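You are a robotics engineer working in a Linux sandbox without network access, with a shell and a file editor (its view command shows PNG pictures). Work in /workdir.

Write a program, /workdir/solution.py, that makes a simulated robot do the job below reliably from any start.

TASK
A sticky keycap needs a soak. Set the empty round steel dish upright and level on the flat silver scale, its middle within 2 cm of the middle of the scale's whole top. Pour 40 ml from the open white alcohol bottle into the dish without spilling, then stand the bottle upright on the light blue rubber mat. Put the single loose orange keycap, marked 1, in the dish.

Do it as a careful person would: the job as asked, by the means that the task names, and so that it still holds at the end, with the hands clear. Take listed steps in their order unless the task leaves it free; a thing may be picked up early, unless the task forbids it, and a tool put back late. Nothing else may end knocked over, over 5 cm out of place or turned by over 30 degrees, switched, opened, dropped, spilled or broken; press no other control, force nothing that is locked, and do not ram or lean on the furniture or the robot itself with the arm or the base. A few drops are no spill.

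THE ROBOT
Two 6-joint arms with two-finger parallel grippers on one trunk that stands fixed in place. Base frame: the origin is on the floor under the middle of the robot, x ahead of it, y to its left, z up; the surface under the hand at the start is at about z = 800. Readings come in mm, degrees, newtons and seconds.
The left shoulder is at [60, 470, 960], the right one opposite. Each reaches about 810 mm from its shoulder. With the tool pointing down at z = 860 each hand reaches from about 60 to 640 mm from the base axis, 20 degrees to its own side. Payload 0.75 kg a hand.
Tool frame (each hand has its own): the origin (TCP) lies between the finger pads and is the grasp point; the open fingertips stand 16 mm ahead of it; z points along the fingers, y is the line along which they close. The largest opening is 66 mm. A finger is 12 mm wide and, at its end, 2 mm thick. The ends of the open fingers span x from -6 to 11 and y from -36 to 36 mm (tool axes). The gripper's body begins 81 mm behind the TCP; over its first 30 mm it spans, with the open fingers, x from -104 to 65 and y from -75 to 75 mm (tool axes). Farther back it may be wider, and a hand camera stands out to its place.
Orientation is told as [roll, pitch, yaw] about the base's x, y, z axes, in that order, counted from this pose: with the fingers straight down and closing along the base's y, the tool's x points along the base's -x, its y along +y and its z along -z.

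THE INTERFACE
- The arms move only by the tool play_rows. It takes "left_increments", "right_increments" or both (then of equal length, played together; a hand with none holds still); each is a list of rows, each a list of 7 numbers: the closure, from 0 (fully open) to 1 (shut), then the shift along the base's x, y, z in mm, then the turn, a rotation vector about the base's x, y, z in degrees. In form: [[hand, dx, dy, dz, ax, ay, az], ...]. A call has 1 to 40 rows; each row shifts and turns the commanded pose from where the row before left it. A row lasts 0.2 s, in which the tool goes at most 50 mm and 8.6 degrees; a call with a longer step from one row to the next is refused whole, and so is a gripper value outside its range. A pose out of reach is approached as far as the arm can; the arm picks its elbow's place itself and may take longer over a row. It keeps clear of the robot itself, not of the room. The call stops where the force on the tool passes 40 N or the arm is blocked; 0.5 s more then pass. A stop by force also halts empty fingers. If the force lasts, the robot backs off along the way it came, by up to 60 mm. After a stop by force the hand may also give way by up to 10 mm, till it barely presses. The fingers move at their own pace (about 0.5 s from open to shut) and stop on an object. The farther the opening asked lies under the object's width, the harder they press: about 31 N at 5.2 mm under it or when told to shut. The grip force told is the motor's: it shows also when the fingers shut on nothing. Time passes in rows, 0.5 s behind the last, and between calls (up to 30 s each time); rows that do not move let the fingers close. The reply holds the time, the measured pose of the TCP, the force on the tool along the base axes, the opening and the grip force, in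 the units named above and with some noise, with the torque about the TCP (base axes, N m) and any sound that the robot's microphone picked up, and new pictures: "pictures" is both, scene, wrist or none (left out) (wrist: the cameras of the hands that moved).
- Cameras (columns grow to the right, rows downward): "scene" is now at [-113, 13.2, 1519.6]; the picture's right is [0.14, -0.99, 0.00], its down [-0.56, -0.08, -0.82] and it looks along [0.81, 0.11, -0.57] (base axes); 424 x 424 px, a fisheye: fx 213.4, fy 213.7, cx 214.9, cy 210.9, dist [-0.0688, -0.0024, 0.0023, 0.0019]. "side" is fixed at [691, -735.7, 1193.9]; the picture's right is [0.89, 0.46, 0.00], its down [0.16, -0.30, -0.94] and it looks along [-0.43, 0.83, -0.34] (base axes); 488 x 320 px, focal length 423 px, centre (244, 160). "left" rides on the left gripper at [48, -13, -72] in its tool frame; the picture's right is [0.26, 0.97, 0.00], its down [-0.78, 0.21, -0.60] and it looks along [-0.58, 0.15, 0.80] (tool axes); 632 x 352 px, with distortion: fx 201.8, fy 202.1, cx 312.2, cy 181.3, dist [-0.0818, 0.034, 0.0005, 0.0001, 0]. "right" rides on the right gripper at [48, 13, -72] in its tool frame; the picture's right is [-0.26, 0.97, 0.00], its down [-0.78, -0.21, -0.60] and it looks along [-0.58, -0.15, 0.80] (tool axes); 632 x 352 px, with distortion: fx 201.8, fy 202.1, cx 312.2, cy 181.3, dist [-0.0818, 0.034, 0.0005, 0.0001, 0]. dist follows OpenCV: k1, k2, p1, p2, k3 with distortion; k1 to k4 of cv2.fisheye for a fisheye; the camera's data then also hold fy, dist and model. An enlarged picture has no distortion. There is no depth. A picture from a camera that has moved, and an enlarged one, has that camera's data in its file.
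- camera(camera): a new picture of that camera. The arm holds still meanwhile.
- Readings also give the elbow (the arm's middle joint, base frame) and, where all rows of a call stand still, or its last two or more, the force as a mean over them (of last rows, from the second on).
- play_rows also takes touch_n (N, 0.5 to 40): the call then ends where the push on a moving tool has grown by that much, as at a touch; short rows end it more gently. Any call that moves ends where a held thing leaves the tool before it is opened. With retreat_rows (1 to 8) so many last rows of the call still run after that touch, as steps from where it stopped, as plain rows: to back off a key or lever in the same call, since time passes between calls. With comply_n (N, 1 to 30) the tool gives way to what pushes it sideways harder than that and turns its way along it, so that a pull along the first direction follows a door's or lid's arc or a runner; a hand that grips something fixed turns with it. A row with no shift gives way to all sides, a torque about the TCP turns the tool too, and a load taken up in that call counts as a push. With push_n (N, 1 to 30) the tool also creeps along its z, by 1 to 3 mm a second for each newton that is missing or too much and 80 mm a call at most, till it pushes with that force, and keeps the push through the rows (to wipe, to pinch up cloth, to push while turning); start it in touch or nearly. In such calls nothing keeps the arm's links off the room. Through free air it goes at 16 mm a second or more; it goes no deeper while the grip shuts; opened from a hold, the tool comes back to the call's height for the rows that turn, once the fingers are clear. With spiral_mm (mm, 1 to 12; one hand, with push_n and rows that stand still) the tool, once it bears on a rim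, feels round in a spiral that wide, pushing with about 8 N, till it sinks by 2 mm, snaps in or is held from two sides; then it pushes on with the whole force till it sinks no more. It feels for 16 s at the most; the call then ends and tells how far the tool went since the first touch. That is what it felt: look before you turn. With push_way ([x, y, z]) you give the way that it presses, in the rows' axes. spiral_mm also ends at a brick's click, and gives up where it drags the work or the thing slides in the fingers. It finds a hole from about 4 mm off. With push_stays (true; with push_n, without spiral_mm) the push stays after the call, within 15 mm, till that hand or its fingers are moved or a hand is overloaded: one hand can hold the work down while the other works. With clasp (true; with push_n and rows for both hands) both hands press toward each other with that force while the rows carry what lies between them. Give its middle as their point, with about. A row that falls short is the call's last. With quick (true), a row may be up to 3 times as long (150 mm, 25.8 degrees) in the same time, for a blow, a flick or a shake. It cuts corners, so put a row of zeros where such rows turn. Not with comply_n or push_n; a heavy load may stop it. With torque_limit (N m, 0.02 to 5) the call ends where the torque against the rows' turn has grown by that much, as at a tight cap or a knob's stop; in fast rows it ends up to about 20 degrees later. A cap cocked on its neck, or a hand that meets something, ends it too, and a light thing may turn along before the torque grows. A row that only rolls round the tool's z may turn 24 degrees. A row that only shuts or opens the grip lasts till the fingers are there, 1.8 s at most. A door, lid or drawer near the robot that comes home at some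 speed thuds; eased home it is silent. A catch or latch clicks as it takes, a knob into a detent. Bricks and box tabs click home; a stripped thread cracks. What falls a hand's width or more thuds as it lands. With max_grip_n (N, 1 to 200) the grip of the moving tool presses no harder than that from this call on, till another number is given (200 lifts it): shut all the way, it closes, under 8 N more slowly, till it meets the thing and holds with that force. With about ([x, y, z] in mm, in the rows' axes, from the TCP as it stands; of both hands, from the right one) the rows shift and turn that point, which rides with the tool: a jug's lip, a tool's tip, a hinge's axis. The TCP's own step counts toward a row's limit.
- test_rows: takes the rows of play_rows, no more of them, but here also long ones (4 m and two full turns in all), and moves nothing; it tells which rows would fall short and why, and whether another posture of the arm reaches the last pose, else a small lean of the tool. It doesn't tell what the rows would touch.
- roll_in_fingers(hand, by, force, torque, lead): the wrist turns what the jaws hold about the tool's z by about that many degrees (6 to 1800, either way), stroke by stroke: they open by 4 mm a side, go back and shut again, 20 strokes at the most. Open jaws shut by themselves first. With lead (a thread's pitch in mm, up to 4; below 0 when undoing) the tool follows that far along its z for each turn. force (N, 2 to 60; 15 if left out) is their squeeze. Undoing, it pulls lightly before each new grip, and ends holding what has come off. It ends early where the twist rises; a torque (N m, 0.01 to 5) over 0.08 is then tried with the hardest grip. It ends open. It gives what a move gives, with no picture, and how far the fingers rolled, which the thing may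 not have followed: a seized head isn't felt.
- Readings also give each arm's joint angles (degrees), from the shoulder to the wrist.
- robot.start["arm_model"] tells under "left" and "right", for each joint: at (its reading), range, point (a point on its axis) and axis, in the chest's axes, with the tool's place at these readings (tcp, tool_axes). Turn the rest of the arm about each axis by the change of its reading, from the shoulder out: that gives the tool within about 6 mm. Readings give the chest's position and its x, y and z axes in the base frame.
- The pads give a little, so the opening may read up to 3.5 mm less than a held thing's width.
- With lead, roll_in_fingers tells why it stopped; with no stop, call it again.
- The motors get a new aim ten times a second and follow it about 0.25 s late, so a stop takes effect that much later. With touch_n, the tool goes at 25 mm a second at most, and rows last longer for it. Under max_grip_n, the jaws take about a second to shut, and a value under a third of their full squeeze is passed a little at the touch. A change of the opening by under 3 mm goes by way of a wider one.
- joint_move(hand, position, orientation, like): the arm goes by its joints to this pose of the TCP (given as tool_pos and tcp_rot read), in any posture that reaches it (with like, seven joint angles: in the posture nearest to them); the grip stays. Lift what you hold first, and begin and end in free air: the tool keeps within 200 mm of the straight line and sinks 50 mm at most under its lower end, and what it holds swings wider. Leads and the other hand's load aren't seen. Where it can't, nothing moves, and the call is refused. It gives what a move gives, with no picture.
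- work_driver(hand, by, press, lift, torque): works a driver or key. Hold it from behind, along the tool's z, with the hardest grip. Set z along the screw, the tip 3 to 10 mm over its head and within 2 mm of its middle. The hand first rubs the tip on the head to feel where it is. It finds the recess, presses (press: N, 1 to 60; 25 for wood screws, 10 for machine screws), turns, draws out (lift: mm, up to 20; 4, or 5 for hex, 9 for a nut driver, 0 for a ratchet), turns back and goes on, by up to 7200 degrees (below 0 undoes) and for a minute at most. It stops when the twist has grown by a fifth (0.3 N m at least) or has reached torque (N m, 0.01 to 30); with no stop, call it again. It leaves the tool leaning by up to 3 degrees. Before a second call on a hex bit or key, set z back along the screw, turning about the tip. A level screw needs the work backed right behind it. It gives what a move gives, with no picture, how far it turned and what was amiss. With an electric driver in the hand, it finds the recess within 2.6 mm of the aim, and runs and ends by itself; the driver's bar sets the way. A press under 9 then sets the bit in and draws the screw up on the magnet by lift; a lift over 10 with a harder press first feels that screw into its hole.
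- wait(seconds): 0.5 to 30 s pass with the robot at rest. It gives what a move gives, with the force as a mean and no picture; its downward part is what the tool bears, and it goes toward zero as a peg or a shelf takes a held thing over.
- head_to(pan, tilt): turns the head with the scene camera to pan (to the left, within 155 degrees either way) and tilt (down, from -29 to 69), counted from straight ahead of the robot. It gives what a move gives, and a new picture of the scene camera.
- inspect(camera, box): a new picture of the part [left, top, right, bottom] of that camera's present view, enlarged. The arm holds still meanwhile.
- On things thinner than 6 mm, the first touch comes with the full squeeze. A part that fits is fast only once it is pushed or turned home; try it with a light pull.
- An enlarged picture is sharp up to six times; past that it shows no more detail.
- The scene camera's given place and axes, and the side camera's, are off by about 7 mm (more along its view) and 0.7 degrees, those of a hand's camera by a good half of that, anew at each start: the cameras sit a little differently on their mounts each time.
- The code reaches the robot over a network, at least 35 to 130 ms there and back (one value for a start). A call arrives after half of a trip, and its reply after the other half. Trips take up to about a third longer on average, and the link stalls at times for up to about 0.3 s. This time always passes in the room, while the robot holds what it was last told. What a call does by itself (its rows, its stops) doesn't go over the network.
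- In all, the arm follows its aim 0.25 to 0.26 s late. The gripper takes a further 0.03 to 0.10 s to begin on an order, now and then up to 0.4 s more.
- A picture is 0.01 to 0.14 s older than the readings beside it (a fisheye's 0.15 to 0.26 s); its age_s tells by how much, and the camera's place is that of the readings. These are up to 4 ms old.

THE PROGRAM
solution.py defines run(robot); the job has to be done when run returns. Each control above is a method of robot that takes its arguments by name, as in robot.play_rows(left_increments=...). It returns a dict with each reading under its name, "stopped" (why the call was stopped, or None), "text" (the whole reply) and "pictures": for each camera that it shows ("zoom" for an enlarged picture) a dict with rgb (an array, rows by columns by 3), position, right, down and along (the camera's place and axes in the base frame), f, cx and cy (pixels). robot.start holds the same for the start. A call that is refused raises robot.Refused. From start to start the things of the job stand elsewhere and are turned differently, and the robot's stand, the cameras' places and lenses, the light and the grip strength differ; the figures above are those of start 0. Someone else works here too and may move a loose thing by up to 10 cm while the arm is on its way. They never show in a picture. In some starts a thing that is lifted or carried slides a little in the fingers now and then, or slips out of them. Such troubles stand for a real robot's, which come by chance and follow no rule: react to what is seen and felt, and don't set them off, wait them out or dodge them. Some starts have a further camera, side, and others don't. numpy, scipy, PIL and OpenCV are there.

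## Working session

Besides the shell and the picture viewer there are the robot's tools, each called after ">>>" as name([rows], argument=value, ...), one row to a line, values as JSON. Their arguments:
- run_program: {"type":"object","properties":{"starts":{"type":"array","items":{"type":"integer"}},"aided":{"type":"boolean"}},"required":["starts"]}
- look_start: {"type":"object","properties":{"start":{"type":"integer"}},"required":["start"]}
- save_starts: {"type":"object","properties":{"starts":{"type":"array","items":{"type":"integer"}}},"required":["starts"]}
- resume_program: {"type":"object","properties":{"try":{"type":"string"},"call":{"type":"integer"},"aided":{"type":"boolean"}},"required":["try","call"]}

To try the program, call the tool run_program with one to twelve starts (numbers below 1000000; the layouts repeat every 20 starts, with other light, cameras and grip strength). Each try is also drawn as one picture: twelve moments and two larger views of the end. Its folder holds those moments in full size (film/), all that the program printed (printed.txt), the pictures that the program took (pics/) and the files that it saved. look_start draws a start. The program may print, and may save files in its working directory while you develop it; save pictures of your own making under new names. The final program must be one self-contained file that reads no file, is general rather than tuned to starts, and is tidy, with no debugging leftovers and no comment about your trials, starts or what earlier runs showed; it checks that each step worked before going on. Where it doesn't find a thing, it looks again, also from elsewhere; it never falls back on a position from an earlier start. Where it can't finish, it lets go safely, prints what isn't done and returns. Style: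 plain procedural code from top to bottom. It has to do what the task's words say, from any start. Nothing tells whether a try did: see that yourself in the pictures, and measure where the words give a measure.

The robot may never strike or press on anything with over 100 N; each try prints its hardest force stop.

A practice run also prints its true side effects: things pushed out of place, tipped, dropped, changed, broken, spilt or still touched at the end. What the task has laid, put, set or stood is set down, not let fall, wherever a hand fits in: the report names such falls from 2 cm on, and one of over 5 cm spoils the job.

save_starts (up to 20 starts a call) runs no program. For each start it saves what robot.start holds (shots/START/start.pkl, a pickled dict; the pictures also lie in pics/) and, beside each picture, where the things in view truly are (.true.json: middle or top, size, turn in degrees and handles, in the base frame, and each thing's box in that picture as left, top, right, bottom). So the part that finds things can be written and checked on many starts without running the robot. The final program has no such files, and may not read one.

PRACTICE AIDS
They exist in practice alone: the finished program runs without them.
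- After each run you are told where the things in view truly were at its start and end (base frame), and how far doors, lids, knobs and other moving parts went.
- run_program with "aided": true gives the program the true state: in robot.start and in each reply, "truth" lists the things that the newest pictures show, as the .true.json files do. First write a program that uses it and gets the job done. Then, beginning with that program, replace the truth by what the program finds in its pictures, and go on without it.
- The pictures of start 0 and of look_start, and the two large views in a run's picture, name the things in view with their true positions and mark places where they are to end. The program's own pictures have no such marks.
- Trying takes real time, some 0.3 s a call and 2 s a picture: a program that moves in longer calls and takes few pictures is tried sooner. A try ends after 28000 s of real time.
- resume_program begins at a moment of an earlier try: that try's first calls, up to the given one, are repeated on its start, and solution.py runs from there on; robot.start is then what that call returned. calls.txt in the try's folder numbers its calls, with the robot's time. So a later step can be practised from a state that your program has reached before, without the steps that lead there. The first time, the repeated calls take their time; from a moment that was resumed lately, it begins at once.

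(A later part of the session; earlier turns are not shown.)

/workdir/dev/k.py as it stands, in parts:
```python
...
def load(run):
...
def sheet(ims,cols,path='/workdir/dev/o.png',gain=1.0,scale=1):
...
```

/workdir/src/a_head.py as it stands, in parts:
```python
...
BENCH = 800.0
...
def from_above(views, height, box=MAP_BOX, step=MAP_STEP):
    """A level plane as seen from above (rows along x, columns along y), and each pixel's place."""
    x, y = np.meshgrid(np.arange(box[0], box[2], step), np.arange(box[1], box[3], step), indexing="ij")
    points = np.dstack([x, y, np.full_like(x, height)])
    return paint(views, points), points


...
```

```bash
cd /workdir && cat src/d_job.py
```

```text
def post_watcher(bot, hand, place, target):
    """Holds the empty hand above a place, with its camera toward the target."""
    set_fingers(bot, hand, FULL_OPENING)
    swing(bot, hand, pose_of(at(place, BENCH + 110), aim(bearing(target - place), 26)))


def search(bot, find, name):
    """What find tells of a thing on the scale or the bench. If the head doesn't see it, the hands look."""
    for post in [None, *itertools.product(SIDE, [(300, 340), (440, 300), (360, 120)])]:
        views = bot.views
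        if post is not None:
            hand, (x, y) = post
            place = np.array([x, y * SIDE[hand], BENCH + 220])
            set_fingers(bot, hand, FULL_OPENING)
            swing(bot, hand, pose_of(place, aim(azimuth_of(hand, place), 0)))
            views = [look(bot, hand)]
            park(bot, hand)
        for floor, box in [(SCALE_TOP, around(bot.scale, 170)), (BENCH, MAP_BOX)]:
            found = find(views, floor, box)
            if found is not None and (floor == SCALE_TOP) == on_scale(bot.scale, found):
                LOG("search", name, found, post, DEBUG.get(name))  #DBG
                return found
    raise RuntimeError(f"the {name} was not found")


def check_scale(bot, views):
    """Takes up a new place of the scale, should the views show one."""
    scale = find_scale(views)
    scale = None if scale is None else fit_scale(views, scale, False)[0]
    LOG("check scale", None if scale is None else scale - bot.scale)  #DBG
    if scale is not None and apart(scale, bot.scale) > 4:
        bot.scale = scale


def check_dish(bot, view):
    seen = find_dish([view], SCALE_TOP, around(bot.dish, 150))
    LOG("check dish", None if seen is None else seen - bot.dish, DEBUG["dish"])  #DBG
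    if seen is not None and apart(seen, bot.dish) > 10:
        raise RuntimeError("the dish has been moved")


def weigh(bot, watcher=None):
    """The grams on the scale's display, as the head sees it, or else a hand that watches already or is brought."""
    place = scale_points(bot.scale, [DISPLAY_AT, 0])
    for eye in ["head", watcher or "head", "head", watcher or "left"]:
        if eye == "head":
            view = head_view(bot, place, 16)
        elif watcher:
            view = close_look(bot, eye, place, 45)
        else:
            post_watcher(bot, eye, place + [30, 130, 0], place)
            view = close_look(bot, eye, place, 45)
            park(bot, eye)
        grams = read_display(view, bot.scale)
        SAVE("display", view=view, scale=bot.scale, grams=grams, fits=DEBUG["fits"], eye=eye)  #DBG
        if grams is not None:
            return grams
    raise RuntimeError("the scale's display could not be read")


# ---------------------------------------------------------------- taking and setting down

def nearer_hand(bot, place):
    return "left" if place[1] > bot.scale[1] else "right"


def other(hand):
    return "left" if hand == "right" else "right"


def azimuth_of(hand, place):
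    return bearing(place[:2] - shoulder(hand)[:2])


def easiest(hand, choices, path_of):
    """The first of the choices whose path leaves the joints ample room, or else the roomiest."""
    return max(choices, key=lambda choice: min(12, joint_room(hand, path_of(choice))))


def take(bot, hand, name, thing, grasp_of, find):
    """Brings the hand to a thing in stages, with a look at each, and grips it. Gives the grip's pose."""
    arm, grip = bot.arms[hand], GRIPS[name]
    set_fingers(bot, hand, grip.wide)
    grasp, stage = grasp_of(thing), 0
    swing(bot, hand, backed(grasp, grip.stages[0]))
    arm.grip = grip
    for _ in range(16):
        seen = find(look(bot, hand), thing)
        LOG("take", name, stage, thing, seen, DEBUG.get("last"))  #DBG
        if seen is None:
            raise RuntimeError(f"the {name} was not where it had been seen")
        if apart(seen, thing) > 8:
            go(bot, hand, backed(grasp, grip.stages[0]))
            grasp, stage = grasp_of(seen), 0
        else:
            grasp = moved(grasp, (seen - thing)[:3])
            miss = step_between(true_pose(bot, hand), backed(grasp, grip.stages[stage]))
            stage += np.linalg.norm(miss[:3]) < 2.5 + grip.stages[stage] / 8
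        if stage == len(grip.stages):
            set_fingers(bot, hand, 0)
            if not grip.least < opening(bot, hand) < grip.most:
                raise RuntimeError(f"the fingers missed the {name}")
            arm.home = true_pose(bot, hand)
            return arm.home
        thing = seen
        go(bot, hand, backed(grasp, grip.stages[stage]), STEADY, 1.5 + grip.stages[stage] / 15)
    raise RuntimeError(f"the hand could not be brought to the {name}")


def set_down(bot, hand, pose):
    go(bot, hand, moved(pose, UP * 10), SLOW, 2)
    go(bot, hand, moved(pose, -UP * 1.5), SLOW)


def release(bot, hand, width):
    """Opens the hand and draws it back along its fingers."""
    arm = bot.arms[hand]
    distance, arm.grip, arm.home = arm.grip.stages[0], None, None
    set_fingers(bot, hand, width)
    go(bot, hand, backed(true_pose(bot, hand), distance))


def clear_hands(bot):
    """Sets what a hand still holds back where it stood, and parks both."""
    for hand, arm in bot.arms.items():
        if arm.home is not None and opening(bot, hand) > arm.grip.least:
            now = true_pose(bot, hand)
            height = max(now[2, 3], arm.home[2, 3] + 60)
            go(bot, hand, pose_of(at(now[:3, 3], height), now[:3, :3]))
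            go(bot, hand, pose_of(at(arm.home[:3, 3], height), arm.home[:3, :3]))
            set_down(bot, hand, arm.home)
        if arm.grip is not None:
            release(bot, hand, arm.grip.wide)
        park(bot, hand)


# ---------------------------------------------------------------- the dish

def dish_grasp(hand, foot, veer):
    """The tool's pose that pinches the dish's wall, so many degrees round from the arm's side."""
    azimuth = azimuth_of(hand, foot) + veer
    axes = aim(azimuth, DISH_FLARE, 90 * SIDE[hand])
    rim = foot + UP * DISH_HEIGHT - DISH_RADIUS * heading(azimuth)
    return pose_of(rim + axes @ [-FINGER_MIDDLE, 0, 4], axes)


def place_dish(bot):
    hand = "left" if bot.dish[1] > bot.scale[1] - 100 else "right"
    over = dish_grasp(hand, at(bot.scale, SCALE_TOP + 20), 0)

    def lifted(grasp):
        return moved(grasp, UP * (over[2, 3] - grasp[2, 3]))

    def grasp_of(place):
        return easiest(hand, [dish_grasp(hand, place, veer) for veer in (0, 30, -30, 55, -55, 80, -80)],
                       lambda grasp: [grasp] + line(lifted(grasp), over, 80))

    def find(view, place):
        seen = find_dish([view], place[2], around(place, 160))
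        return find_dish([view], place[2], around(place, 48), 0.38) if seen is None else seen

    grasp = take(bot, hand, "dish", bot.dish, grasp_of, find)
    go(bot, hand, lifted(grasp), SLOW, 4)
    look(bot, hand); LOG("true", TRUTH(bot, "rinsing dish"))  #DBG
    go(bot, hand, over, STEADY, 6)
    look(bot, hand)
    LOG("true", TRUTH(bot, "rinsing dish"))  #DBG
    check_scale(bot, [head_view(bot, at(bot.scale, SCALE_TOP), 64)])
    set_down(bot, hand, dish_grasp(hand, at(bot.scale, SCALE_TOP), 0))
    look(bot, hand); LOG("true", TRUTH(bot, "rinsing dish"))  #DBG
    release(bot, hand, 20)


# ---------------------------------------------------------------- the bottle

def standing(foot, azimuth):
    """The pose of the upright bottle, its x being the way that the fingers point."""
    return pose_of(foot, turn(UP * azimuth))


def tipped(dish, azimuth, way, tilt):
    """The bottle's pose, tipped toward way with its lip over the dish and its side clear of rim and scale."""
    tipping = turn(heading(way + 90) * tilt)
    lip = UP * BOTTLE_HEIGHT + NECK_RADIUS * heading(way)
    heights = np.arange(BOTTLE_HEIGHT)
    radii = np.interp(heights, *np.transpose(BOTTLE_PROFILE))
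    side = (np.outer(heights, UP) + np.outer(radii, heading(way)) - lip) @ tipping.T
    ground = np.where(side @ heading(way) > -DISH_RADIUS, DISH_HEIGHT, 0)
    gap = np.interp(tilt, [45, 70], [25, 14])
    spout = dish + UP * ((ground - side[:, 2]).max() + gap) - 4 * heading(way)
    return pose_of(spout - tipping @ lip, tipping @ turn(UP * azimuth))


def holding(bot, bottle):
    """The tool's pose that gives the held bottle this pose."""
    return bottle @ np.linalg.inv(bot.bottle_in_hand)


def check_bottle(bot, hand):
    """Measures anew how the bottle sits in the fingers."""
    view = hand_view(bot, hand)
    pose, quality = fit_bottle([view], bot.bottle_in_hand, [16, 1, 14, 12, 0])
    LOG("in hand", np.linalg.inv(pose)[:3, 3], bearing(pose[[2, 0], 2] * [-1, 1]), quality, "true", TRUTH(bot, "alcohol bottle"))  #DBG
    SAVE("inhand", view=view, pose=pose, quality=quality, truth=bot.truth)  #DBG
    if quality > 0.35:
        bot.bottle_in_hand = pose


def take_bottle(bot, hand, foot):
    tool_on_bottle = pose_of([8, 0, BOTTLE_WAIST], aim(0, 55))

    def grasp_of(place):
        azimuths = azimuth_of(hand, place) - SIDE[hand] * np.array([35, 25, 15, 0])
        return easiest(hand, [standing(place, azimuth) @ tool_on_bottle for azimuth in azimuths],
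                       lambda grasp: [grasp, backed(grasp, GRIPS["bottle"].stages[0])])

    def find(view, place):
        pose, quality = fit_bottle([view], pose_of(place), [12, 12, 6, 0, 0])
        DEBUG.update(last=quality)  #DBG
        return pose[:3, 3] if quality > 0.4 else None

    grasp = take(bot, hand, "bottle", foot, grasp_of, find)
    bot.bottle_in_hand = np.linalg.inv(tool_on_bottle)
    check_bottle(bot, hand)
    go(bot, hand, moved(grasp, UP * (CARRY_HEIGHT - foot[2])), SLOW, 5)
    check_bottle(bot, hand)


def watch_bottle(bot, hand):
    """Corrects the reading of the arm that holds the bottle, by the other hand's and the head's view of it."""
    check_bottle(bot, hand)
    guess = true_pose(bot, hand) @ bot.bottle_in_hand
    middle = guess[:3] @ [0, 0, 75, 1]
    views = [close_look(bot, other(hand), middle, 120), head_view(bot, middle, 32)]
    pose, quality = fit_bottle(views, guess, [22, 22, 16, 4, 4])
    LOG("watch", step_between(guess, pose), quality, "est", pose[:3] @ [0, 0, 64, 1] - at(bot.dish, 0), np.degrees(np.arccos(pose[2, 2])), "true", TRUTH(bot, "alcohol bottle"), (TRUTH(bot, "rinsing dish") or [0])[0])  #DBG
    SAVE("watch", head=views[1], view=views[0], pose=pose, guess=guess, quality=quality, truth=bot.truth, dish=bot.dish)  #DBG
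    if quality < 0.28:
        raise RuntimeError("the held bottle was not seen")
    correct(bot, hand, holding(bot, pose))
    return views[0]


def roll(bot, hand, way, angle):
    """Tips the bottle toward way by so many degrees, with the wrist's last joint alone."""
    axis = true_pose(bot, hand)[:3, 2]
    step = axis * angle / (axis @ heading(way + 90))
    play(bot, hand, [np.r_[0, 0, 0, step / 2]] * 2)
    if hasattr(bot.arms[hand], "cmd"): bot.arms[hand].cmd[:3, :3] = turn(step) @ bot.arms[hand].cmd[:3, :3]  #DBG


def meter(bot, hand, way):
    """Tips the flowing bottle a little further whenever the flow has eased, till the scale has gained enough."""
    readings, rolled = [weigh(bot, other(hand))], 0
    while rolled < 15:
        missing = bot.tare + GRAMS_TO_POUR - np.mean(readings[-2:])
        if missing < 0:
            LOG("METER end", readings, bot.reply["time"])  #DBG
            return
        if len(readings) > 7 and readings[-1] - readings[-8] <= max(1, missing / 5):
            angle = np.clip(0.55 * missing / GRAMS_A_DEGREE, 0.2, 1.5)
            LOG("METER", readings, angle, bot.reply["time"])  #DBG
            roll(bot, hand, way, angle)
            readings, rolled = readings[-1:], rolled + angle
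        else:
            time.sleep(0.3)
        readings.append(weigh(bot, other(hand)))
    raise RuntimeError("too little flowed")


def pour(bot, hand):
    """Tips the bottle over the dish till it flows, meters the flow, and rights the bottle."""
    inward, radial = -SIDE[hand], azimuth_of(hand, bot.dish)

    def poses(choice):
        azimuth, way = choice
        upright = standing(at(bot.dish, CARRY_HEIGHT) - 90 * heading(way), azimuth)
        return [holding(bot, pose) for pose in [upright] + [tipped(bot.dish, *choice, tilt) for tilt in (50, 70, 90)]]

    choice = easiest(hand, [(radial + inward * veer, radial + inward * (veer + aside))
                            for aside in (50, 58) for veer in (30, 22, 38)], poses)
    way = choice[1]
    post_watcher(bot, other(hand), bot.dish + 190 * heading(way - 65 * inward), bot.dish)
    go(bot, hand, poses(choice)[0], STEADY, 6)
    watch_bottle(bot, hand)
    check_dish(bot, head_view(bot, bot.dish, 50))
    arm, before = bot.arms[hand], weigh(bot, other(hand))
    when_upright = arm.offset, arm.twist
    try:
        for tilt in [45, 55, *range(60, 100, 3)]:
            go(bot, hand, holding(bot, tipped(bot.dish, *choice, tilt)))
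            check_dish(bot, watch_bottle(bot, hand))
            if tilt >= bot.flow_tilt or weigh(bot, other(hand)) > before + 1:
                bot.flow_tilt = tilt
                break
        meter(bot, hand, way)
    finally:
        roll(bot, hand, way, -6)
        upright, half_tipped = poses(choice)[:2]
        go(bot, hand, half_tipped)
        arm.offset, arm.twist = when_upright
        go(bot, hand, upright)
    LOG("POURED", weigh(bot) - bot.tare)  #DBG


def stand_bottle(bot, hand, mat):
    """Stands the held bottle on a bare part of the mat that the arm reaches well."""
    points, room = mat
    spots = points[np.argsort(np.linalg.norm(points - shoulder(hand), axis=1) / 25 - np.minimum(room, 48))[:3000:25]]
    now, lift = true_pose(bot, hand), UP * (CARRY_HEIGHT - MAT_TOP)
    choices = [standing(spot, azimuth_of(hand, spot) - SIDE[hand] * veer) for spot in spots for veer in (30, 15)]
    goal = easiest(hand, choices, lambda pose: line(now, holding(bot, moved(pose, lift)), 150) + [holding(bot, pose)])
    LOG("spot", goal[:3, 3], room[np.argmin(np.linalg.norm(points - goal[:3, 3], axis=1))])  #DBG
    post_watcher(bot, other(hand), at(bot.scale, BENCH) + [60, -190 * SIDE[hand], 0], goal[:3, 3])
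    go(bot, hand, holding(bot, moved(goal, lift)), STEADY, 8)
    watch_bottle(bot, hand)
    go(bot, hand, holding(bot, moved(goal, UP * 22)), SLOW, 4)
    watch_bottle(bot, hand)
    set_down(bot, hand, holding(bot, goal))
    watch_bottle(bot, hand)  #DBG
    release(bot, hand, FULL_OPENING)


# ---------------------------------------------------------------- the keycap

def tips_at(place, azimuth, lean):
    """The tool's pose with the lowest edge of the fingertips at this place."""
    axes = aim(azimuth, lean)
    return pose_of(place - axes @ [FINGER_MIDDLE + 1, 0, FINGER_END] + UP * 5 * np.sin(np.radians(lean)), axes)


def sink_keycap(bot, keycap):
    hand = nearer_hand(bot, keycap) if keycap[2] < SCALE_TOP else "left" if bot.scale[1] > 0 else "right"

    def grasp_of(place):
        radial = azimuth_of(hand, place)
        azimuth = radial + (place[3] - radial + 45) % 90 - 45
        return easiest(hand, [tips_at(place[:3] + UP * 1.5, azimuth, lean) for lean in (0, 15, 30, 40)],
                       lambda grasp: [grasp, backed(grasp, GRIPS["keycap"].stages[0])])

    def find(view, place):
        return find_keycap([view], place[2], around(place, 140))

    grasp = take(bot, hand, "keycap", keycap, grasp_of, find)
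    go(bot, hand, moved(grasp, UP * (SCALE_TOP + 60 - keycap[2])), SLOW, 8)
    look(bot, hand); LOG("true", TRUTH(bot, "number keycap"))  #DBG
    check_dish(bot, head_view(bot, bot.dish, 50))
    radial = azimuth_of(hand, bot.dish)
    goal = easiest(hand, [tips_at(bot.dish + UP * (DISH_FLOOR + 13) + heading(radial) * lean / 5, radial, lean)
                          for lean in range(10, 45, 5)], lambda pose: [pose, backed(pose, 60)])
    go(bot, hand, backed(goal, 55), STEADY, 4)
    look(bot, hand)
    LOG("true", TRUTH(bot, "number keycap"), "lean", np.degrees(np.arccos(-goal[2, 2])))  #DBG
    go(bot, hand, backed(goal, 25), SLOW, 2.5)
    go(bot, hand, goal, SLOW, 2.5)
    look(bot, hand); LOG("true", TRUTH(bot, "number keycap"), TRUTH(bot, "rinsing dish"))  #DBG
    release(bot, hand, opening(bot, hand) + 8)


# ---------------------------------------------------------------- the job

def next_step(bot):
    """Looks over the bench and does the first thing that is left to do. Tells whether all is done."""
    bot.left_to_do = STEPS
    check_scale(bot, bot.views)
    bot.dish = search(bot, find_dish, "dish")
    if apart(bot.dish, bot.scale) > 12:
        place_dish(bot)
        return False

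    bot.left_to_do = STEPS[1:]
    grams = weigh(bot)
    bot.tare = grams if bot.tare is None else bot.tare
    poured = grams > bot.tare + GRAMS_TO_POUR - 2.5
    bot.left_to_do = STEPS[2:] if poured else STEPS[1:]
    bottle, mat = search(bot, find_bottle, "bottle"), mat_room(bot.views)
    if mat is None:
        raise RuntimeError("the mat was not found")
    if not poured or not on_mat(mat, bottle):
        hand = nearer_hand(bot, bottle)
        take_bottle(bot, hand, bottle)
        if not poured:
            pour(bot, hand)
        stand_bottle(bot, hand, mat)
        return False

    bot.left_to_do = STEPS[3:]
    if not keycap_in_dish(bot.views, bot.dish):
        sink_keycap(bot, search(bot, find_keycap, "keycap"))
        return False
    LOG("GRAMS", grams - bot.tare, bot.reply["time"])  #DBG
    return True


def run(robot):
    arms = {hand: SimpleNamespace(offset=np.zeros(3), twist=np.eye(4), mount=np.zeros(3), slack=np.zeros(6),
                                  closure=0.0, grip=None, home=None) for hand in SIDE}
    bot = SimpleNamespace(robot=robot, reply=robot.start, arms=arms, head_error=np.zeros(6), scale=None, tare=None,
                          flow_tilt=np.inf, left_to_do=STEPS)
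    for _ in range(12):
        try:
            if bot.scale is None:
                survey(bot)
            else:
                clear_hands(bot)
                bot.views = bench_views(bot)
                SAVE("views", views=bot.views)  #DBG
            if next_step(bot):
                print("All is done.")
                return
        except (RuntimeError, robot.Refused) as trouble:
            print("Trouble:", trouble)
            LOG("TROUBLE", trouble)  #DBG
    with contextlib.suppress(RuntimeError, robot.Refused):
        clear_hands(bot)
    print("Not done:", "; ".join(bot.left_to_do))
```

```bash
cd /workdir && cat src/z_debug.py dev/build.sh dev/k.py dev/rep.sh dev/sum.sh dev/lay.py; ls; ls dev; ls runs 2>/dev/null | tail -30
```

```text
import pickle, time  #DBG
np.set_printoptions(precision=1, suppress=True, linewidth=220)  #DBG
DEBUG = {}  #DBG
KEEP = []  #DBG
def LOG(*a):  #DBG
    with open("log.txt", "a") as f: print(*[("%.2f" % x) if isinstance(x, (float, np.floating)) else x for x in a], file=f)  #DBG
def SAVE(tag, **k):  #DBG
    def small(v):  #DBG
        if isinstance(v, dict) and "rgb" in v: return dict(v, rgb=v["rgb"].astype(np.uint8))  #DBG
        if isinstance(v, list): return [small(x) for x in v]  #DBG
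        return v  #DBG
    with open("keep.pkl", "ab") as f: pickle.dump((tag, {n: small(v) for n, v in k.items()}), f)  #DBG
def TRUTH(bot, name):  #DBG
    for t in bot.truth:  #DBG
        if t["name"] == name: return t["centre"], t.get("tilt"), t.get("foot_top_z")  #DBG
#!/bin/sh
cd /workdir
if [ "$1" = final ]; then cat src/[a-y]_*.py | grep -v '#DBG$' > solution.py; else cat src/*.py $1 > solution.py; fi
python3 -c "import ast;ast.parse(open('solution.py').read())" && wc -l solution.py
import pickle,glob,sys,time
exec(''.join(open(f).read() for f in sorted(glob.glob('/workdir/src/*.py'))))
def load(run):
    d=glob.glob(f'/workdir/runs/{run}*')[0]; out=[]
    with open(d+'/keep.pkl','rb') as f:
        while True:
            try: tag,k=pickle.load(f)
            except EOFError: return out
            def big(v):
                if isinstance(v,dict) and 'rgb' in v: return dict(v,rgb=v['rgb'].astype(np.float32))
                if isinstance(v,list): return [big(x) for x in v]
                return v
            out.append(SimpleNamespace(tag=tag,**{n:big(v) for n,v in k.items()}))
def sheet(ims,cols,path='/workdir/dev/o.png',gain=1.0,scale=1):
    ims=[np.clip(np.asarray(i,float)*gain,0,255).astype(np.uint8) for i in ims]
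    ims=[np.dstack([i]*3) if i.ndim==2 else i for i in ims]
    h=max(i.shape[0] for i in ims); w=max(i.shape[1] for i in ims)
    ims=[np.pad(i,((0,h-i.shape[0]+2),(0,w-i.shape[1]+2),(0,0))) for i in ims]
    while len(ims)%cols: ims.append(ims[0]*0)
    im=np.vstack([np.hstack(ims[i:i+cols]) for i in range(0,len(ims),cols)])
    if scale!=1: im=cv2.resize(im,None,fx=scale,fy=scale,interpolation=cv2.INTER_CUBIC if scale>1 else cv2.INTER_AREA)
    cv2.imwrite(path,im[...,::-1])
def draw(view,pts,col=(255,0,0),im=None):
    im=view['rgb'].copy() if im is None else im
    for u,v in project(view,pts).reshape(-1,2):
        if 0<=u<im.shape[1]-1 and 0<=v<im.shape[0]-1: im[int(round(v)),int(round(u))]=col
    return im
#!/bin/sh
for d in /workdir/runs/$1*; do echo "$(basename $d) $(grep -E 'GRAMS|POURED|TROUBLE|METER end' $d/log.txt | sed 's/the commanded pose is now the measured one//' | cut -c1-130 | paste -s -d'|')"; done
#!/bin/sh
# usage: sum.sh RUN pattern
for d in /workdir/runs/$1*; do echo "== $d"; grep -E "$2" $d/log.txt | cut -c1-${3:-170}; done
import json,glob
for s in range(20):
    T={}
    for f in glob.glob(f'/workdir/shots/{s}/pics/*.true.json'):
        j=json.load(open(f))
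        for t in (j['things'] if isinstance(j,dict) and 'things' in j else j): T.setdefault(t['name'],t)
    print(s,' '.join('%s %s %d|'%(n.split()[-1],[int(x) for x in T[n]['centre'][:2]],T[n].get('yaw',0)) for n in ['rinsing dish','parts scale','alcohol bottle','number keycap','silicone mat'] if n in T))
dev
pics
runs
shots
solution.py
src
start0
b1.py
build.sh
cal.pkl
calib.py
calib2.py
d1.py
dd.py
digit_data.pkl
digits.py
exp1.py
exp2.py
exp3.py
k.py
k1.py
lay.py
lib0.py
m.png
m2.png
moves.pkl
o.png
o2.png
plan.py
play.py
play2.py
play3.py
play4.py
rep.sh
s1.py
scene0.png
scene1.png
src_v1
sum.sh
tfind.py
tipfit.py
truth.py
vis0.py
w1.py
w2.py
009_start0
010_start0
011_start0
012_start0
013_start0
014_start41
014_start42
014_start43
014_start44
014_start59
015_start45
015_start46
015_start47
015_start48
015_start49
015_start50
015_start51
015_start52
016_start53
016_start54
016_start55
016_start56
016_start57
016_start58
016_start60
016_start61
016_start62
016_start63
016_start64
016_start65
```

```bash
cd /workdir; python3 dev/lay.py; ls runs/016_start61 runs/016_start61/film; cat runs/016_start61/printed.txt | head -50
```

```text
0 dish [269, 287] -34| scale [350, 70] -90| bottle [384, -64] 58| keycap [330, -200] -90| mat [590, 0] -89|
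1 dish [251, 324] 137| scale [350, 120] -90| bottle [260, -81] -117| keycap [330, -150] -90| mat [589, 18] 88|
2 dish [253, 344] 18| scale [350, 70] -90| bottle [268, -244] 173| keycap [330, -200] -90| mat [590, 0] -89|
3 dish [324, 324] 40| scale [350, 120] -90| bottle [401, -97] 175| keycap [330, -150] -90| mat [590, 50] -89|
4 dish [441, 299] -179| scale [350, 70] -90| bottle [265, -223] 150| keycap [330, -200] -90| mat [590, 0] -89|
5 dish [290, 281] -146| scale [350, 70] -90| bottle [266, -208] -15| keycap [330, -200] -90| mat [590, 0] -89|
6 dish [307, 303] 34| scale [350, 70] -90| bottle [385, -172] 26| keycap [330, -200] -90| mat [590, 0] -89|
7 dish [340, 260] -166| scale [350, 20] -90| bottle [264, -168] -115| keycap [330, -250] -90| mat [590, -50] -89|
8 dish [435, 409] 39| scale [350, 120] -90| bottle [442, -128] -7| keycap [330, -150] -90| mat [590, 50] -89|
9 dish [359, 293] -25| scale [350, 20] -90| bottle [248, -237] 178| keycap [330, -250] -90| mat [590, -50] -89|
10 dish [282, 368] -96| scale [350, 70] -90| bottle [240, -73] 52| keycap [330, -200] -90| mat [590, 0] -89|
11 dish [256, 267] 69| scale [350, 70] -90| bottle [327, -253] 97| keycap [330, -200] -90| mat [590, 0] -89|
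12 dish [446, 312] 168| scale [350, 70] -90| bottle [314, -115] 154| keycap [330, -200] -90| mat [590, 0] -89|
13 dish [379, 323] -83| scale [350, 70] -90| bottle [421, -86] 31| keycap [330, -200] -90| mat [590, 0] -89|
14 dish [482, 263] 93| scale [400, 20] -90| bottle [468, -263] -20| keycap [380, -250] -90| mat [640, -50] -89|
15 dish [391, 317] 27| scale [350, 70] -90| bottle [434, -220] 38| keycap [330, -200] -90| mat [590, 0] -89|
16 dish [373, 231] 97| scale [350, 70] -90| bottle [403, -254] 3| keycap [330, -200] -90| mat [590, 0] -89|
17 dish [260, 218] -15| scale [350, 70] -90| bottle [349, -102] 113| keycap [330, -200] -90| mat [590, 0] -89|
18 dish [267, 386] 138| scale [350, 120] -90| bottle [252, -72] 152| keycap [330, -150] -90| mat [590, 50] -89|
19 dish [472, 392] -164| scale [400, 120] -90| bottle [291, -15] -23| keycap [380, -150] -90| mat [640, 50] -89|
runs/016_start61:
calls.txt
film
film.png
keep.pkl
log.txt
pics
printed.txt
solution.py

runs/016_start61/film:
00_0s.png
01_32s.png
02_67s.png
03_128s.png
04_177s.png
05_244s.png
06_348s.png
07_486s.png
08_652s.png
09_803s.png
10_938s.png
11_1092s.png
Trouble: the right arm was stopped: stopped in row 19 (right hand): the held thing left the tool; the commanded pose is now the measured one
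Trouble: the fingers missed the keycap
Trouble: the right arm was stopped: stopped in row 4 (right hand): the force on the tool passed its limit at 40 N (the readings are from after the stop); the commanded pose is now the measured one
Trouble: the right arm was stopped: stopped in row 4 (right hand): the force on the tool passed its limit at 40 N (the readings are from after the stop); the commanded pose is now the measured one
Trouble: the right arm was stopped: stopped in row 4 (right hand): the force on the tool passed its limit at 40 N (the readings are from after the stop); the commanded pose is now the measured one
Trouble: too little flowed
Trouble: the held bottle was not seen
Trouble: the scale's display could not be read
Trouble: the scale's display could not be read
Trouble: the scale's display could not be read
Not done: pour 40 ml; stand the bottle on the mat; put the keycap in the dish
```

```bash
cd /workdir && grep -n "keycap\|true \|TROUBLE" runs/016_start61/log.txt | cut -c1-260 | head -70; echo; grep -n "keycap\|true (\|TROUBLE" runs/015_start52/log.txt | cut -c1-260 | tail -40
```

```text
28:true ([250.0, 326.0, 859.0], 2, [842.0, 875.0])
32:true ([349.0, 120.0, 854.0], 1, [838.0, 871.0])
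38:true ([348.0, 121.0, 834.0], 1, [818.0, 850.0])
61:in hand [10.2 -0.5 66.3] -54.00 0.77 true ([261.0, -81.0, 864.0], 0, [800.0, 928.0])
63:in hand [10.2 -0.5 66.8] -54.00 0.76 true ([260.0, -81.0, 925.0], 0, [860.0, 989.0])
69:in hand [ 9.7 -0.5 66.3] -54.00 0.74 true ([424.0, 71.0, 922.0], 1, [858.0, 987.0])
71:watch [ 4.   0.3  2.  -1.  -0.6  0. ] 0.79 est [ 76.  -49.7 923.3] 1.03 true ([424.0, 71.0, 923.0], 1, [859.0, 988.0]) [348.0, 121.0, 833.0]
74:in hand [10.1  0.  66.4] -54.50 0.81 true ([393.0, 85.0, 910.0], 45, [845.0, 974.0])
76:watch [-1.1  1.3  1.2  0.4  0.6  0. ] 0.57 est [ 44.7 -36.4 909.9] 45.12 true ([393.0, 85.0, 910.0], 45, [845.0, 974.0]) [348.0, 121.0, 833.0]
79:in hand [10.   0.  66.5] -55.00 0.81 true ([397.0, 85.0, 899.0], 55, [840.0, 958.0])
81:watch [ 0.2  1.2  0.1  0.3 -0.3  0.6] 0.43 est [ 48.8 -36.  899.1] 55.49 true ([397.0, 85.0, 899.0], 55, [840.0, 957.0]) [348.0, 121.0, 833.0]
84:in hand [10.1  0.  66.4] -54.50 0.80 true ([402.0, 83.0, 890.0], 60, [835.0, 945.0])
86:watch [-0.2  0.3 -0.6  0.   0.   0. ] 0.46 est [ 53.1 -38.7 889.6] 59.78 true ([402.0, 83.0, 890.0], 60, [835.0, 945.0]) [348.0, 121.0, 833.0]
89:in hand [10.6  0.  66.9] -54.50 0.79 true ([401.0, 81.0, 885.0], 63, [832.0, 938.0])
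91:watch [-0.1  2.7  1.1 -0.1 -0.4  0.3] 0.49 est [ 52.4 -37.9 885.6] 63.36 true ([401.0, 82.0, 885.0], 63, [832.0, 939.0]) [348.0, 121.0, 833.0]
94:in hand [10.6  0.  66.4] -54.50 0.80 true ([404.0, 80.0, 886.0], 65, [835.0, 937.0])
96:watch [ 0.2 -1.9 -0.7  0.   0.   0. ] 0.51 est [ 55.4 -41.4 885.2] 65.85 true ([404.0, 80.0, 885.0], 65, [834.0, 936.0]) [348.0, 121.0, 833.0]
99:in hand [12.   1.5 66. ] -50.50 0.73 true ([400.0, 78.0, 878.0], 66, [828.0, 928.0])
101:watch [-3.  -4.1 -1.6  0.1  1.4 -1.5] 0.42 est [ 51.4 -44.2 877.4] 65.32 true ([400.0, 78.0, 878.0], 66, [828.0, 928.0]) [348.0, 121.0, 833.0]
104:in hand [10.4  2.  64.5] -51.00 0.70 true ([404.0, 81.0, 878.0], 72, [834.0, 922.0])
106:watch [ 1.1 -0.1  1.2  0.1 -0.2  0.7] 0.46 est [ 55.7 -39.7 878.1] 72.31 true ([404.0, 82.0, 878.0], 72, [834.0, 922.0]) [348.0, 121.0, 833.0]
109:in hand [11.9  1.  65.5] -51.00 0.70 true ([404.0, 81.0, 881.0], 75, [840.0, 923.0])
111:watch [0.7 2.6 0.1 0.  0.  0. ] 0.47 est [ 55.9 -39.5 881.7] 74.98 true ([404.0, 81.0, 882.0], 75, [840.0, 923.0]) [348.0, 121.0, 833.0]
114:in hand [12.5  1.  66.5] -48.50 0.70 true ([404.0, 80.0, 881.0], 78, [842.0, 919.0])
116:watch [-3.4 -1.5  1.1 -1.4 -0.9 -2.6] 0.46 est [ 54.8 -41.3 880.3] 77.99 true ([404.0, 79.0, 880.0], 78, [842.0, 918.0]) [348.0, 121.0, 833.0]
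119:in hand [12.5  1.  66.5] -48.50 0.68 true ([404.0, 80.0, 882.0], 81, [847.0, 917.0])
121:watch [ 0.6  0.  -0.4  0.1 -0.1  0.7] 0.48 est [ 55.3 -41.4 881.5] 81.20 true ([404.0, 80.0, 882.0], 81, [847.0, 917.0]) [348.0, 121.0, 833.0]
143:in hand [12.   1.  65.5] -48.50 0.61 true ([514.0, -93.0, 928.0], 3, [863.0, 993.0])
145:watch [-5.4 -3.2 -0.9 -1.3  2.1 -0. ] 0.71 est [ 164.3 -214.9  927.5] 2.72 true ([514.0, -94.0, 928.0], 3, [863.0, 993.0]) [348.0, 121.0, 833.0]
147:in hand [11.3  1.  64.6] -49.50 0.61 true ([516.0, -94.0, 889.0], 0, [825.0, 953.0])
149:watch [ 0.5 -1.3 -1.5  0.3 -0.6  0. ] 0.71 est [ 167.2 -216.6  888.1] 0.59 true ([516.0, -94.0, 889.0], 0, [824.0, 953.0]) [348.0, 121.0, 833.0]
152:in hand [11.9  0.5 65.5] -49.00 0.61 true ([519.0, -92.0, 869.0], 1, [804.0, 933.0])
154:watch [-0.4  1.7  0.5  0.2  0.5  0. ] 0.70 est [ 170.1 -213.2  867.5] 1.09 true ([519.0, -92.0, 868.0], 1, [804.0, 933.0]) [348.0, 121.0, 833.0]
165:search keycap [ 335.4 -147.9  800.     0. ] None [0.64]
170:take keycap 0 [ 335.4 -147.9  800.     0. ] [ 335.5 -147.6  800.     0. ] [0.9]
173:take keycap 0 [ 335.5 -147.6  800.     0. ] [ 335.5 -147.6  800.    -0.9] [0.9]
176:take keycap 1 [ 335.5 -147.6  800.    -0.9] [ 335.5 -147.7  800.     0.9] [0.92]
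179:take keycap 2 [ 335.5 -147.7  800.     0.9] [ 335.6 -147.6  800.     0. ] [0.93]
183:true ([331.0, -149.0, 886.0], 9, [880.0, 892.0])
185:TROUBLE the right arm was stopped: stopped in row 19 (right hand): the held thing left the tool; the commanded pose is now the measured one
232:search keycap [501.2  53.2 800.  -25.6] ('right', (360, 120)) [0.63]
237:take keycap 0 [501.2  53.2 800.  -25.6] [503.2  57.6 800.  -15. ] [0.74]
240:take keycap 0 [503.2  57.6 800.  -15. ] [502.3  55.6 800.  -10.1] [0.78]
243:take keycap 1 [502.3  55.6 800.  -10.1] [503.3  56.6 800.   -9.4] [0.79]
250:take keycap 2 [503.3  56.6 800.   -9.4] [503.6  56.4 800.   -9.7] [0.81]
252:TROUBLE the fingers missed the keycap
299:search keycap [469.2  43.9 800.  -38.7] ('right', (360, 120)) [0.66]
304:take keycap 0 [469.2  43.9 800.  -38.7] [470.7  44.3 800.  -44.9] [0.83]
307:take keycap 0 [470.7  44.3 800.  -44.9] [469.9  44.  800.  -42.3] [0.86]
311:take keycap 1 [469.9  44.  800.  -42.3] [470.2  43.8 800.  -44.9] [0.84]
318:take keycap 2 [470.2  43.8 800.  -44.9] [470.   43.4 800.  -34.6] [0.82]
319:TROUBLE the right arm was stopped: stopped in row 4 (right hand): the force on the tool passed its limit at 40 N (the readings are from after the stop); the commanded pose is now the measured one
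366:search keycap [470.5  42.5 800.  -30.8] ('right', (360, 120)) [0.69]
371:take keycap 0 [470.5  42.5 800.  -30.8] [470.8  43.2 800.  -35.5] [0.82]
374:take keycap 0 [470.8  43.2 800.  -35.5] [470.6  43.1 800.  -35.1] [0.88]
378:take keycap 1 [470.6  43.1 800.  -35.1] [470.9  42.6 800.  -39.6] [0.85]
382:TROUBLE the right arm was stopped: stopped in row 4 (right hand): the force on the tool passed its limit at 40 N (the readings are from after the stop); the commanded pose is now the measured one
429:search keycap [470.6  42.5 800.   55.1] ('right', (360, 120)) [0.7]
434:take keycap 0 [470.6  42.5 800.   55.1] [471.4  42.8 800.  -38.7] [0.83]
437:take keycap 0 [471.4  42.8 800.  -38.7] [470.7  42.2 800.  -38.7] [0.87]
441:take keycap 1 [470.7  42.2 800.  -38.7] [471.3  42.5 800.  -39.1] [0.84]
445:TROUBLE the right arm was stopped: stopped in row 4 (right hand): the force on the tool passed its limit at 40 N (the readings are from after the stop); the commanded pose is now the measured one
472:in hand [ 9.8 -0.5 65.7] -53.50 0.76 true ([518.0, -88.0, 867.0], 0, [803.0, 931.0])
474:in hand [ 9.1 -0.5 64.4] -54.50 0.75 true ([519.0, -88.0, 924.0], 0, [860.0, 988.0])
480:in hand [ 9.6 -1.  64.9] -54.50 0.72 true ([421.0, 67.0, 924.0], 1, [859.0, 988.0])
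482:watch [ 3.9  1.8 -0.5 -0.5 -0.   0. ] 0.79 est [ 76.6 -51.5 924. ] 0.71 true ([421.0, 67.0, 924.0], 1, [860.0, 989.0]) [344.0, 119.0, 833.0]
485:in hand [ 9.6  0.  64.4] -54.50 0.80 true ([390.0, 86.0, 908.0], 45, [843.0, 973.0])
487:watch [-0.6  2.1  1.8  0.4  0.1  0.3] 0.56 est [ 45.7 -31.2 908.4] 44.79 true ([390.0, 87.0, 908.0], 45, [843.0, 973.0]) [344.0, 119.0, 833.0]
490:in hand [10.3  0.  65.7] -53.50 0.81 true ([394.0, 81.0, 896.0], 55, [836.0, 956.0])
492:watch [-2.6  2.1  1.5 -1.4 -0.1 -1.5] 0.43 est [ 49.1 -34.9 896. ] 55.00 true ([394.0, 80.0, 895.0], 55, [835.0, 955.0]) [344.0, 119.0, 833.0]

81:watch [ 3.3 -2.6 -0.7  2.  -0.2  2.4] 0.44 est [ 50.8 -43.7 901.5] 53.49 true ([398.0, 29.0, 902.0], 54, [840.0, 963.0]) [348.0, 69.0, 833.0]
84:in hand [ 9.7  0.5 66.8] -54.00 0.79 true ([398.0, 32.0, 891.0], 61, [834.0, 949.0])
86:watch [-0.1  3.6  4.  -1.1 -0.4 -1. ] 0.52 est [ 50.7 -36.8 892.1] 60.94 true ([398.0, 32.0, 892.0], 61, [834.0, 949.0]) [348.0, 69.0, 833.0]
89:in hand [ 9.1  0.5 66.9] -54.50 0.79 true ([398.0, 26.0, 883.0], 63, [827.0, 938.0])
91:watch [-0.3 -0.2 -0.3  0.3  0.1  0.3] 0.50 est [ 49.8 -43.6 882.7] 63.39 true ([398.0, 26.0, 882.0], 63, [827.0, 938.0]) [348.0, 69.0, 833.0]
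94:in hand [ 9.2  1.  66.8] -54.00 0.81 true ([401.0, 30.0, 887.0], 65, [833.0, 940.0])
96:watch [0.2 1.6 0.5 0.  0.  0. ] 0.53 est [ 53.1 -38.5 887.6] 65.38 true ([401.0, 30.0, 887.0], 65, [834.0, 941.0]) [348.0, 69.0, 833.0]
99:in hand [ 9.1  1.  66.4] -54.50 0.77 true ([400.0, 26.0, 877.0], 69, [827.0, 928.0])
101:watch [ 0.8  0.2 -0.1  0.2 -0.2  0.7] 0.53 est [ 51.7 -42.8 876.6] 69.57 true ([399.0, 26.0, 877.0], 69, [826.0, 927.0]) [348.0, 69.0, 833.0]
104:in hand [ 9.1  1.  66.4] -54.50 0.75 true ([401.0, 26.0, 880.0], 71, [832.0, 929.0])
106:watch [0.2 1.6 0.4 0.3 0.2 0.4] 0.57 est [ 53.6 -41.8 880.7] 71.62 true ([401.0, 26.0, 881.0], 71, [832.0, 929.0]) [348.0, 69.0, 833.0]
109:in hand [ 9.2  0.5 66.8] -54.00 0.75 true ([402.0, 25.0, 880.0], 75, [835.0, 926.0])
111:watch [-1.2 -0.4  1.2 -0.4 -0.  -1. ] 0.56 est [ 53.8 -43.1 880.3] 74.78 true ([402.0, 25.0, 880.0], 75, [835.0, 926.0]) [348.0, 69.0, 833.0]
114:in hand [ 9.1  0.5 66.4] -54.50 0.74 true ([402.0, 25.0, 882.0], 78, [840.0, 924.0])
116:watch [ 0.3 -0.2 -0.8  0.3  0.2  0.4] 0.54 est [ 53.6 -43.9 881.1] 77.90 true ([402.0, 25.0, 881.0], 78, [839.0, 923.0]) [348.0, 69.0, 833.0]
119:in hand [ 9.1  1.  65.9] -54.50 0.73 true ([402.0, 26.0, 882.0], 81, [843.0, 922.0])
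121:watch [ 1.4  0.1  0.3  0.1 -0.1  0.7] 0.55 est [ 54.3 -43.5 882.3] 80.91 true ([402.0, 26.0, 883.0], 81, [843.0, 922.0]) [348.0, 69.0, 833.0]
124:in hand [ 6.   2.5 63.4] -55.00 0.70 true ([401.0, 26.0, 883.0], 84, [847.0, 919.0])
126:watch [-0.3 -3.6  1.   0.2  0.2  0.4] 0.54 est [ 53.  -43.1 882.9] 84.03 true ([401.0, 27.0, 883.0], 84, [847.0, 919.0]) [348.0, 69.0, 833.0]
142:in hand [ 8.4  0.  65.5] -55.50 0.73 true ([571.0, -99.0, 910.0], 3, [844.0, 975.0])
144:watch [-8.7  4.7 -9.9 -0.   2.2 -0. ] 0.71 est [ 223.7 -169.3  909.6] 2.64 true ([572.0, -99.0, 910.0], 3, [844.0, 975.0]) [348.0, 69.0, 833.0]
147:in hand [ 9.2  0.  66.3] -54.50 0.74 true ([581.0, -104.0, 887.0], 1, [823.0, 952.0])
149:watch [-0.7  2.   1.   0.2  0.4  0. ] 0.72 est [ 232.8 -174.6  886.8] 1.06 true ([581.0, -104.0, 887.0], 1, [822.0, 951.0]) [348.0, 69.0, 833.0]
152:in hand [10.2  0.  67.8] -54.50 0.74 true ([582.0, -103.0, 867.0], 0, [803.0, 931.0])
154:watch [0.2 1.6 1.5 0.  0.  0. ] 0.70 est [ 233.7 -173.1  867. ] 0.19 true ([582.0, -103.0, 867.0], 0, [803.0, 931.0]) [348.0, 69.0, 833.0]
165:search keycap [ 336.7 -204.8  800.    -1.7] None [0.78]
170:take keycap 0 [ 336.7 -204.8  800.    -1.7] [ 337.  -204.6  800.    -0.9] [0.89]
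173:take keycap 0 [ 337.  -204.6  800.    -0.9] [ 336.9 -204.5  800.     0.9] [0.89]
176:take keycap 1 [ 336.9 -204.5  800.     0.9] [ 336.8 -204.5  800.    -0.9] [0.91]
179:take keycap 2 [ 336.8 -204.5  800.    -0.9] [ 337.2 -204.7  800.    -0.9] [0.91]
183:true ([331.0, -201.0, 883.0], 3, [878.0, 888.0])
185:TROUBLE the right arm was stopped: stopped in row 14 (right hand): the held thing left the tool; the commanded pose is now the measured one
196:search keycap [461.7 -64.5 800.   40.2] None [0.82]
201:take keycap 0 [461.7 -64.5 800.   40.2] [460.2 -62.9 800.   43. ] [0.87]
204:take keycap 0 [460.2 -62.9 800.   43. ] [459.6 -63.  800.   42.1] [0.87]
207:take keycap 1 [459.6 -63.  800.   42.1] [460.2 -62.9 800.   42.1] [0.88]
211:take keycap 2 [460.2 -62.9 800.   42.1] [460.8 -62.8 800.  -44.1] [0.87]
215:true ([452.0, -58.0, 879.0], 178, [875.0, 884.0])
219:true ([344.0, 58.0, 891.0], 170, [885.0, 897.0]) lean 10.00
223:true ([347.0, 69.0, 840.0], 169, [834.0, 847.0]) ([348.0, 69.0, 833.0], 0, [818.0, 849.0])
```

```bash
cd /workdir && cat > dev/m1.py <<'E'
exec(open('/workdir/dev/k.py').read())
ims=[]
for r in ['016_start53','016_start54','016_start57','016_start58','016_start60','016_start63']:
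    R=load(r); s=[x for x in R if x.tag=='survey'][0]
    im=from_above(s.views,BENCH,step=1.6)[0][::-1,::-1]
    ims.append(im)
    if r=='016_start53':
        for t in s.truth: print({k:t[k] for k in t if k in('name','centre','size','yaw','tilt')})
sheet(ims,2,gain=1.2)
E
python3 dev/m1.py
```

```text
{'name': 'rinsing dish', 'centre': [379.0, 323.0, 815.0], 'size': [72.0, 70.0, 31.0], 'yaw': -83.0, 'tilt': 0}
{'name': 'parts scale pan', 'size': [146.0, 140.0], 'yaw': -90.0}
{'name': 'alcohol bottle', 'centre': [421.0, -86.0, 864.0], 'size': [50.0, 50.0, 128.0], 'yaw': 31.0, 'tilt': 0}
{'name': 'silicone mat', 'centre': [590.0, 0.0, 801.0], 'size': [300.0, 200.0, 3.0], 'yaw': -89.0, 'tilt': 0}
{'name': 'number keycap', 'centre': [330.0, -200.0, 804.0], 'size': [18.0, 18.0, 9.0], 'yaw': -90.0, 'tilt': 0}
{'name': 'dish', 'size': [40.0, 40.0], 'yaw': -83.0}
```

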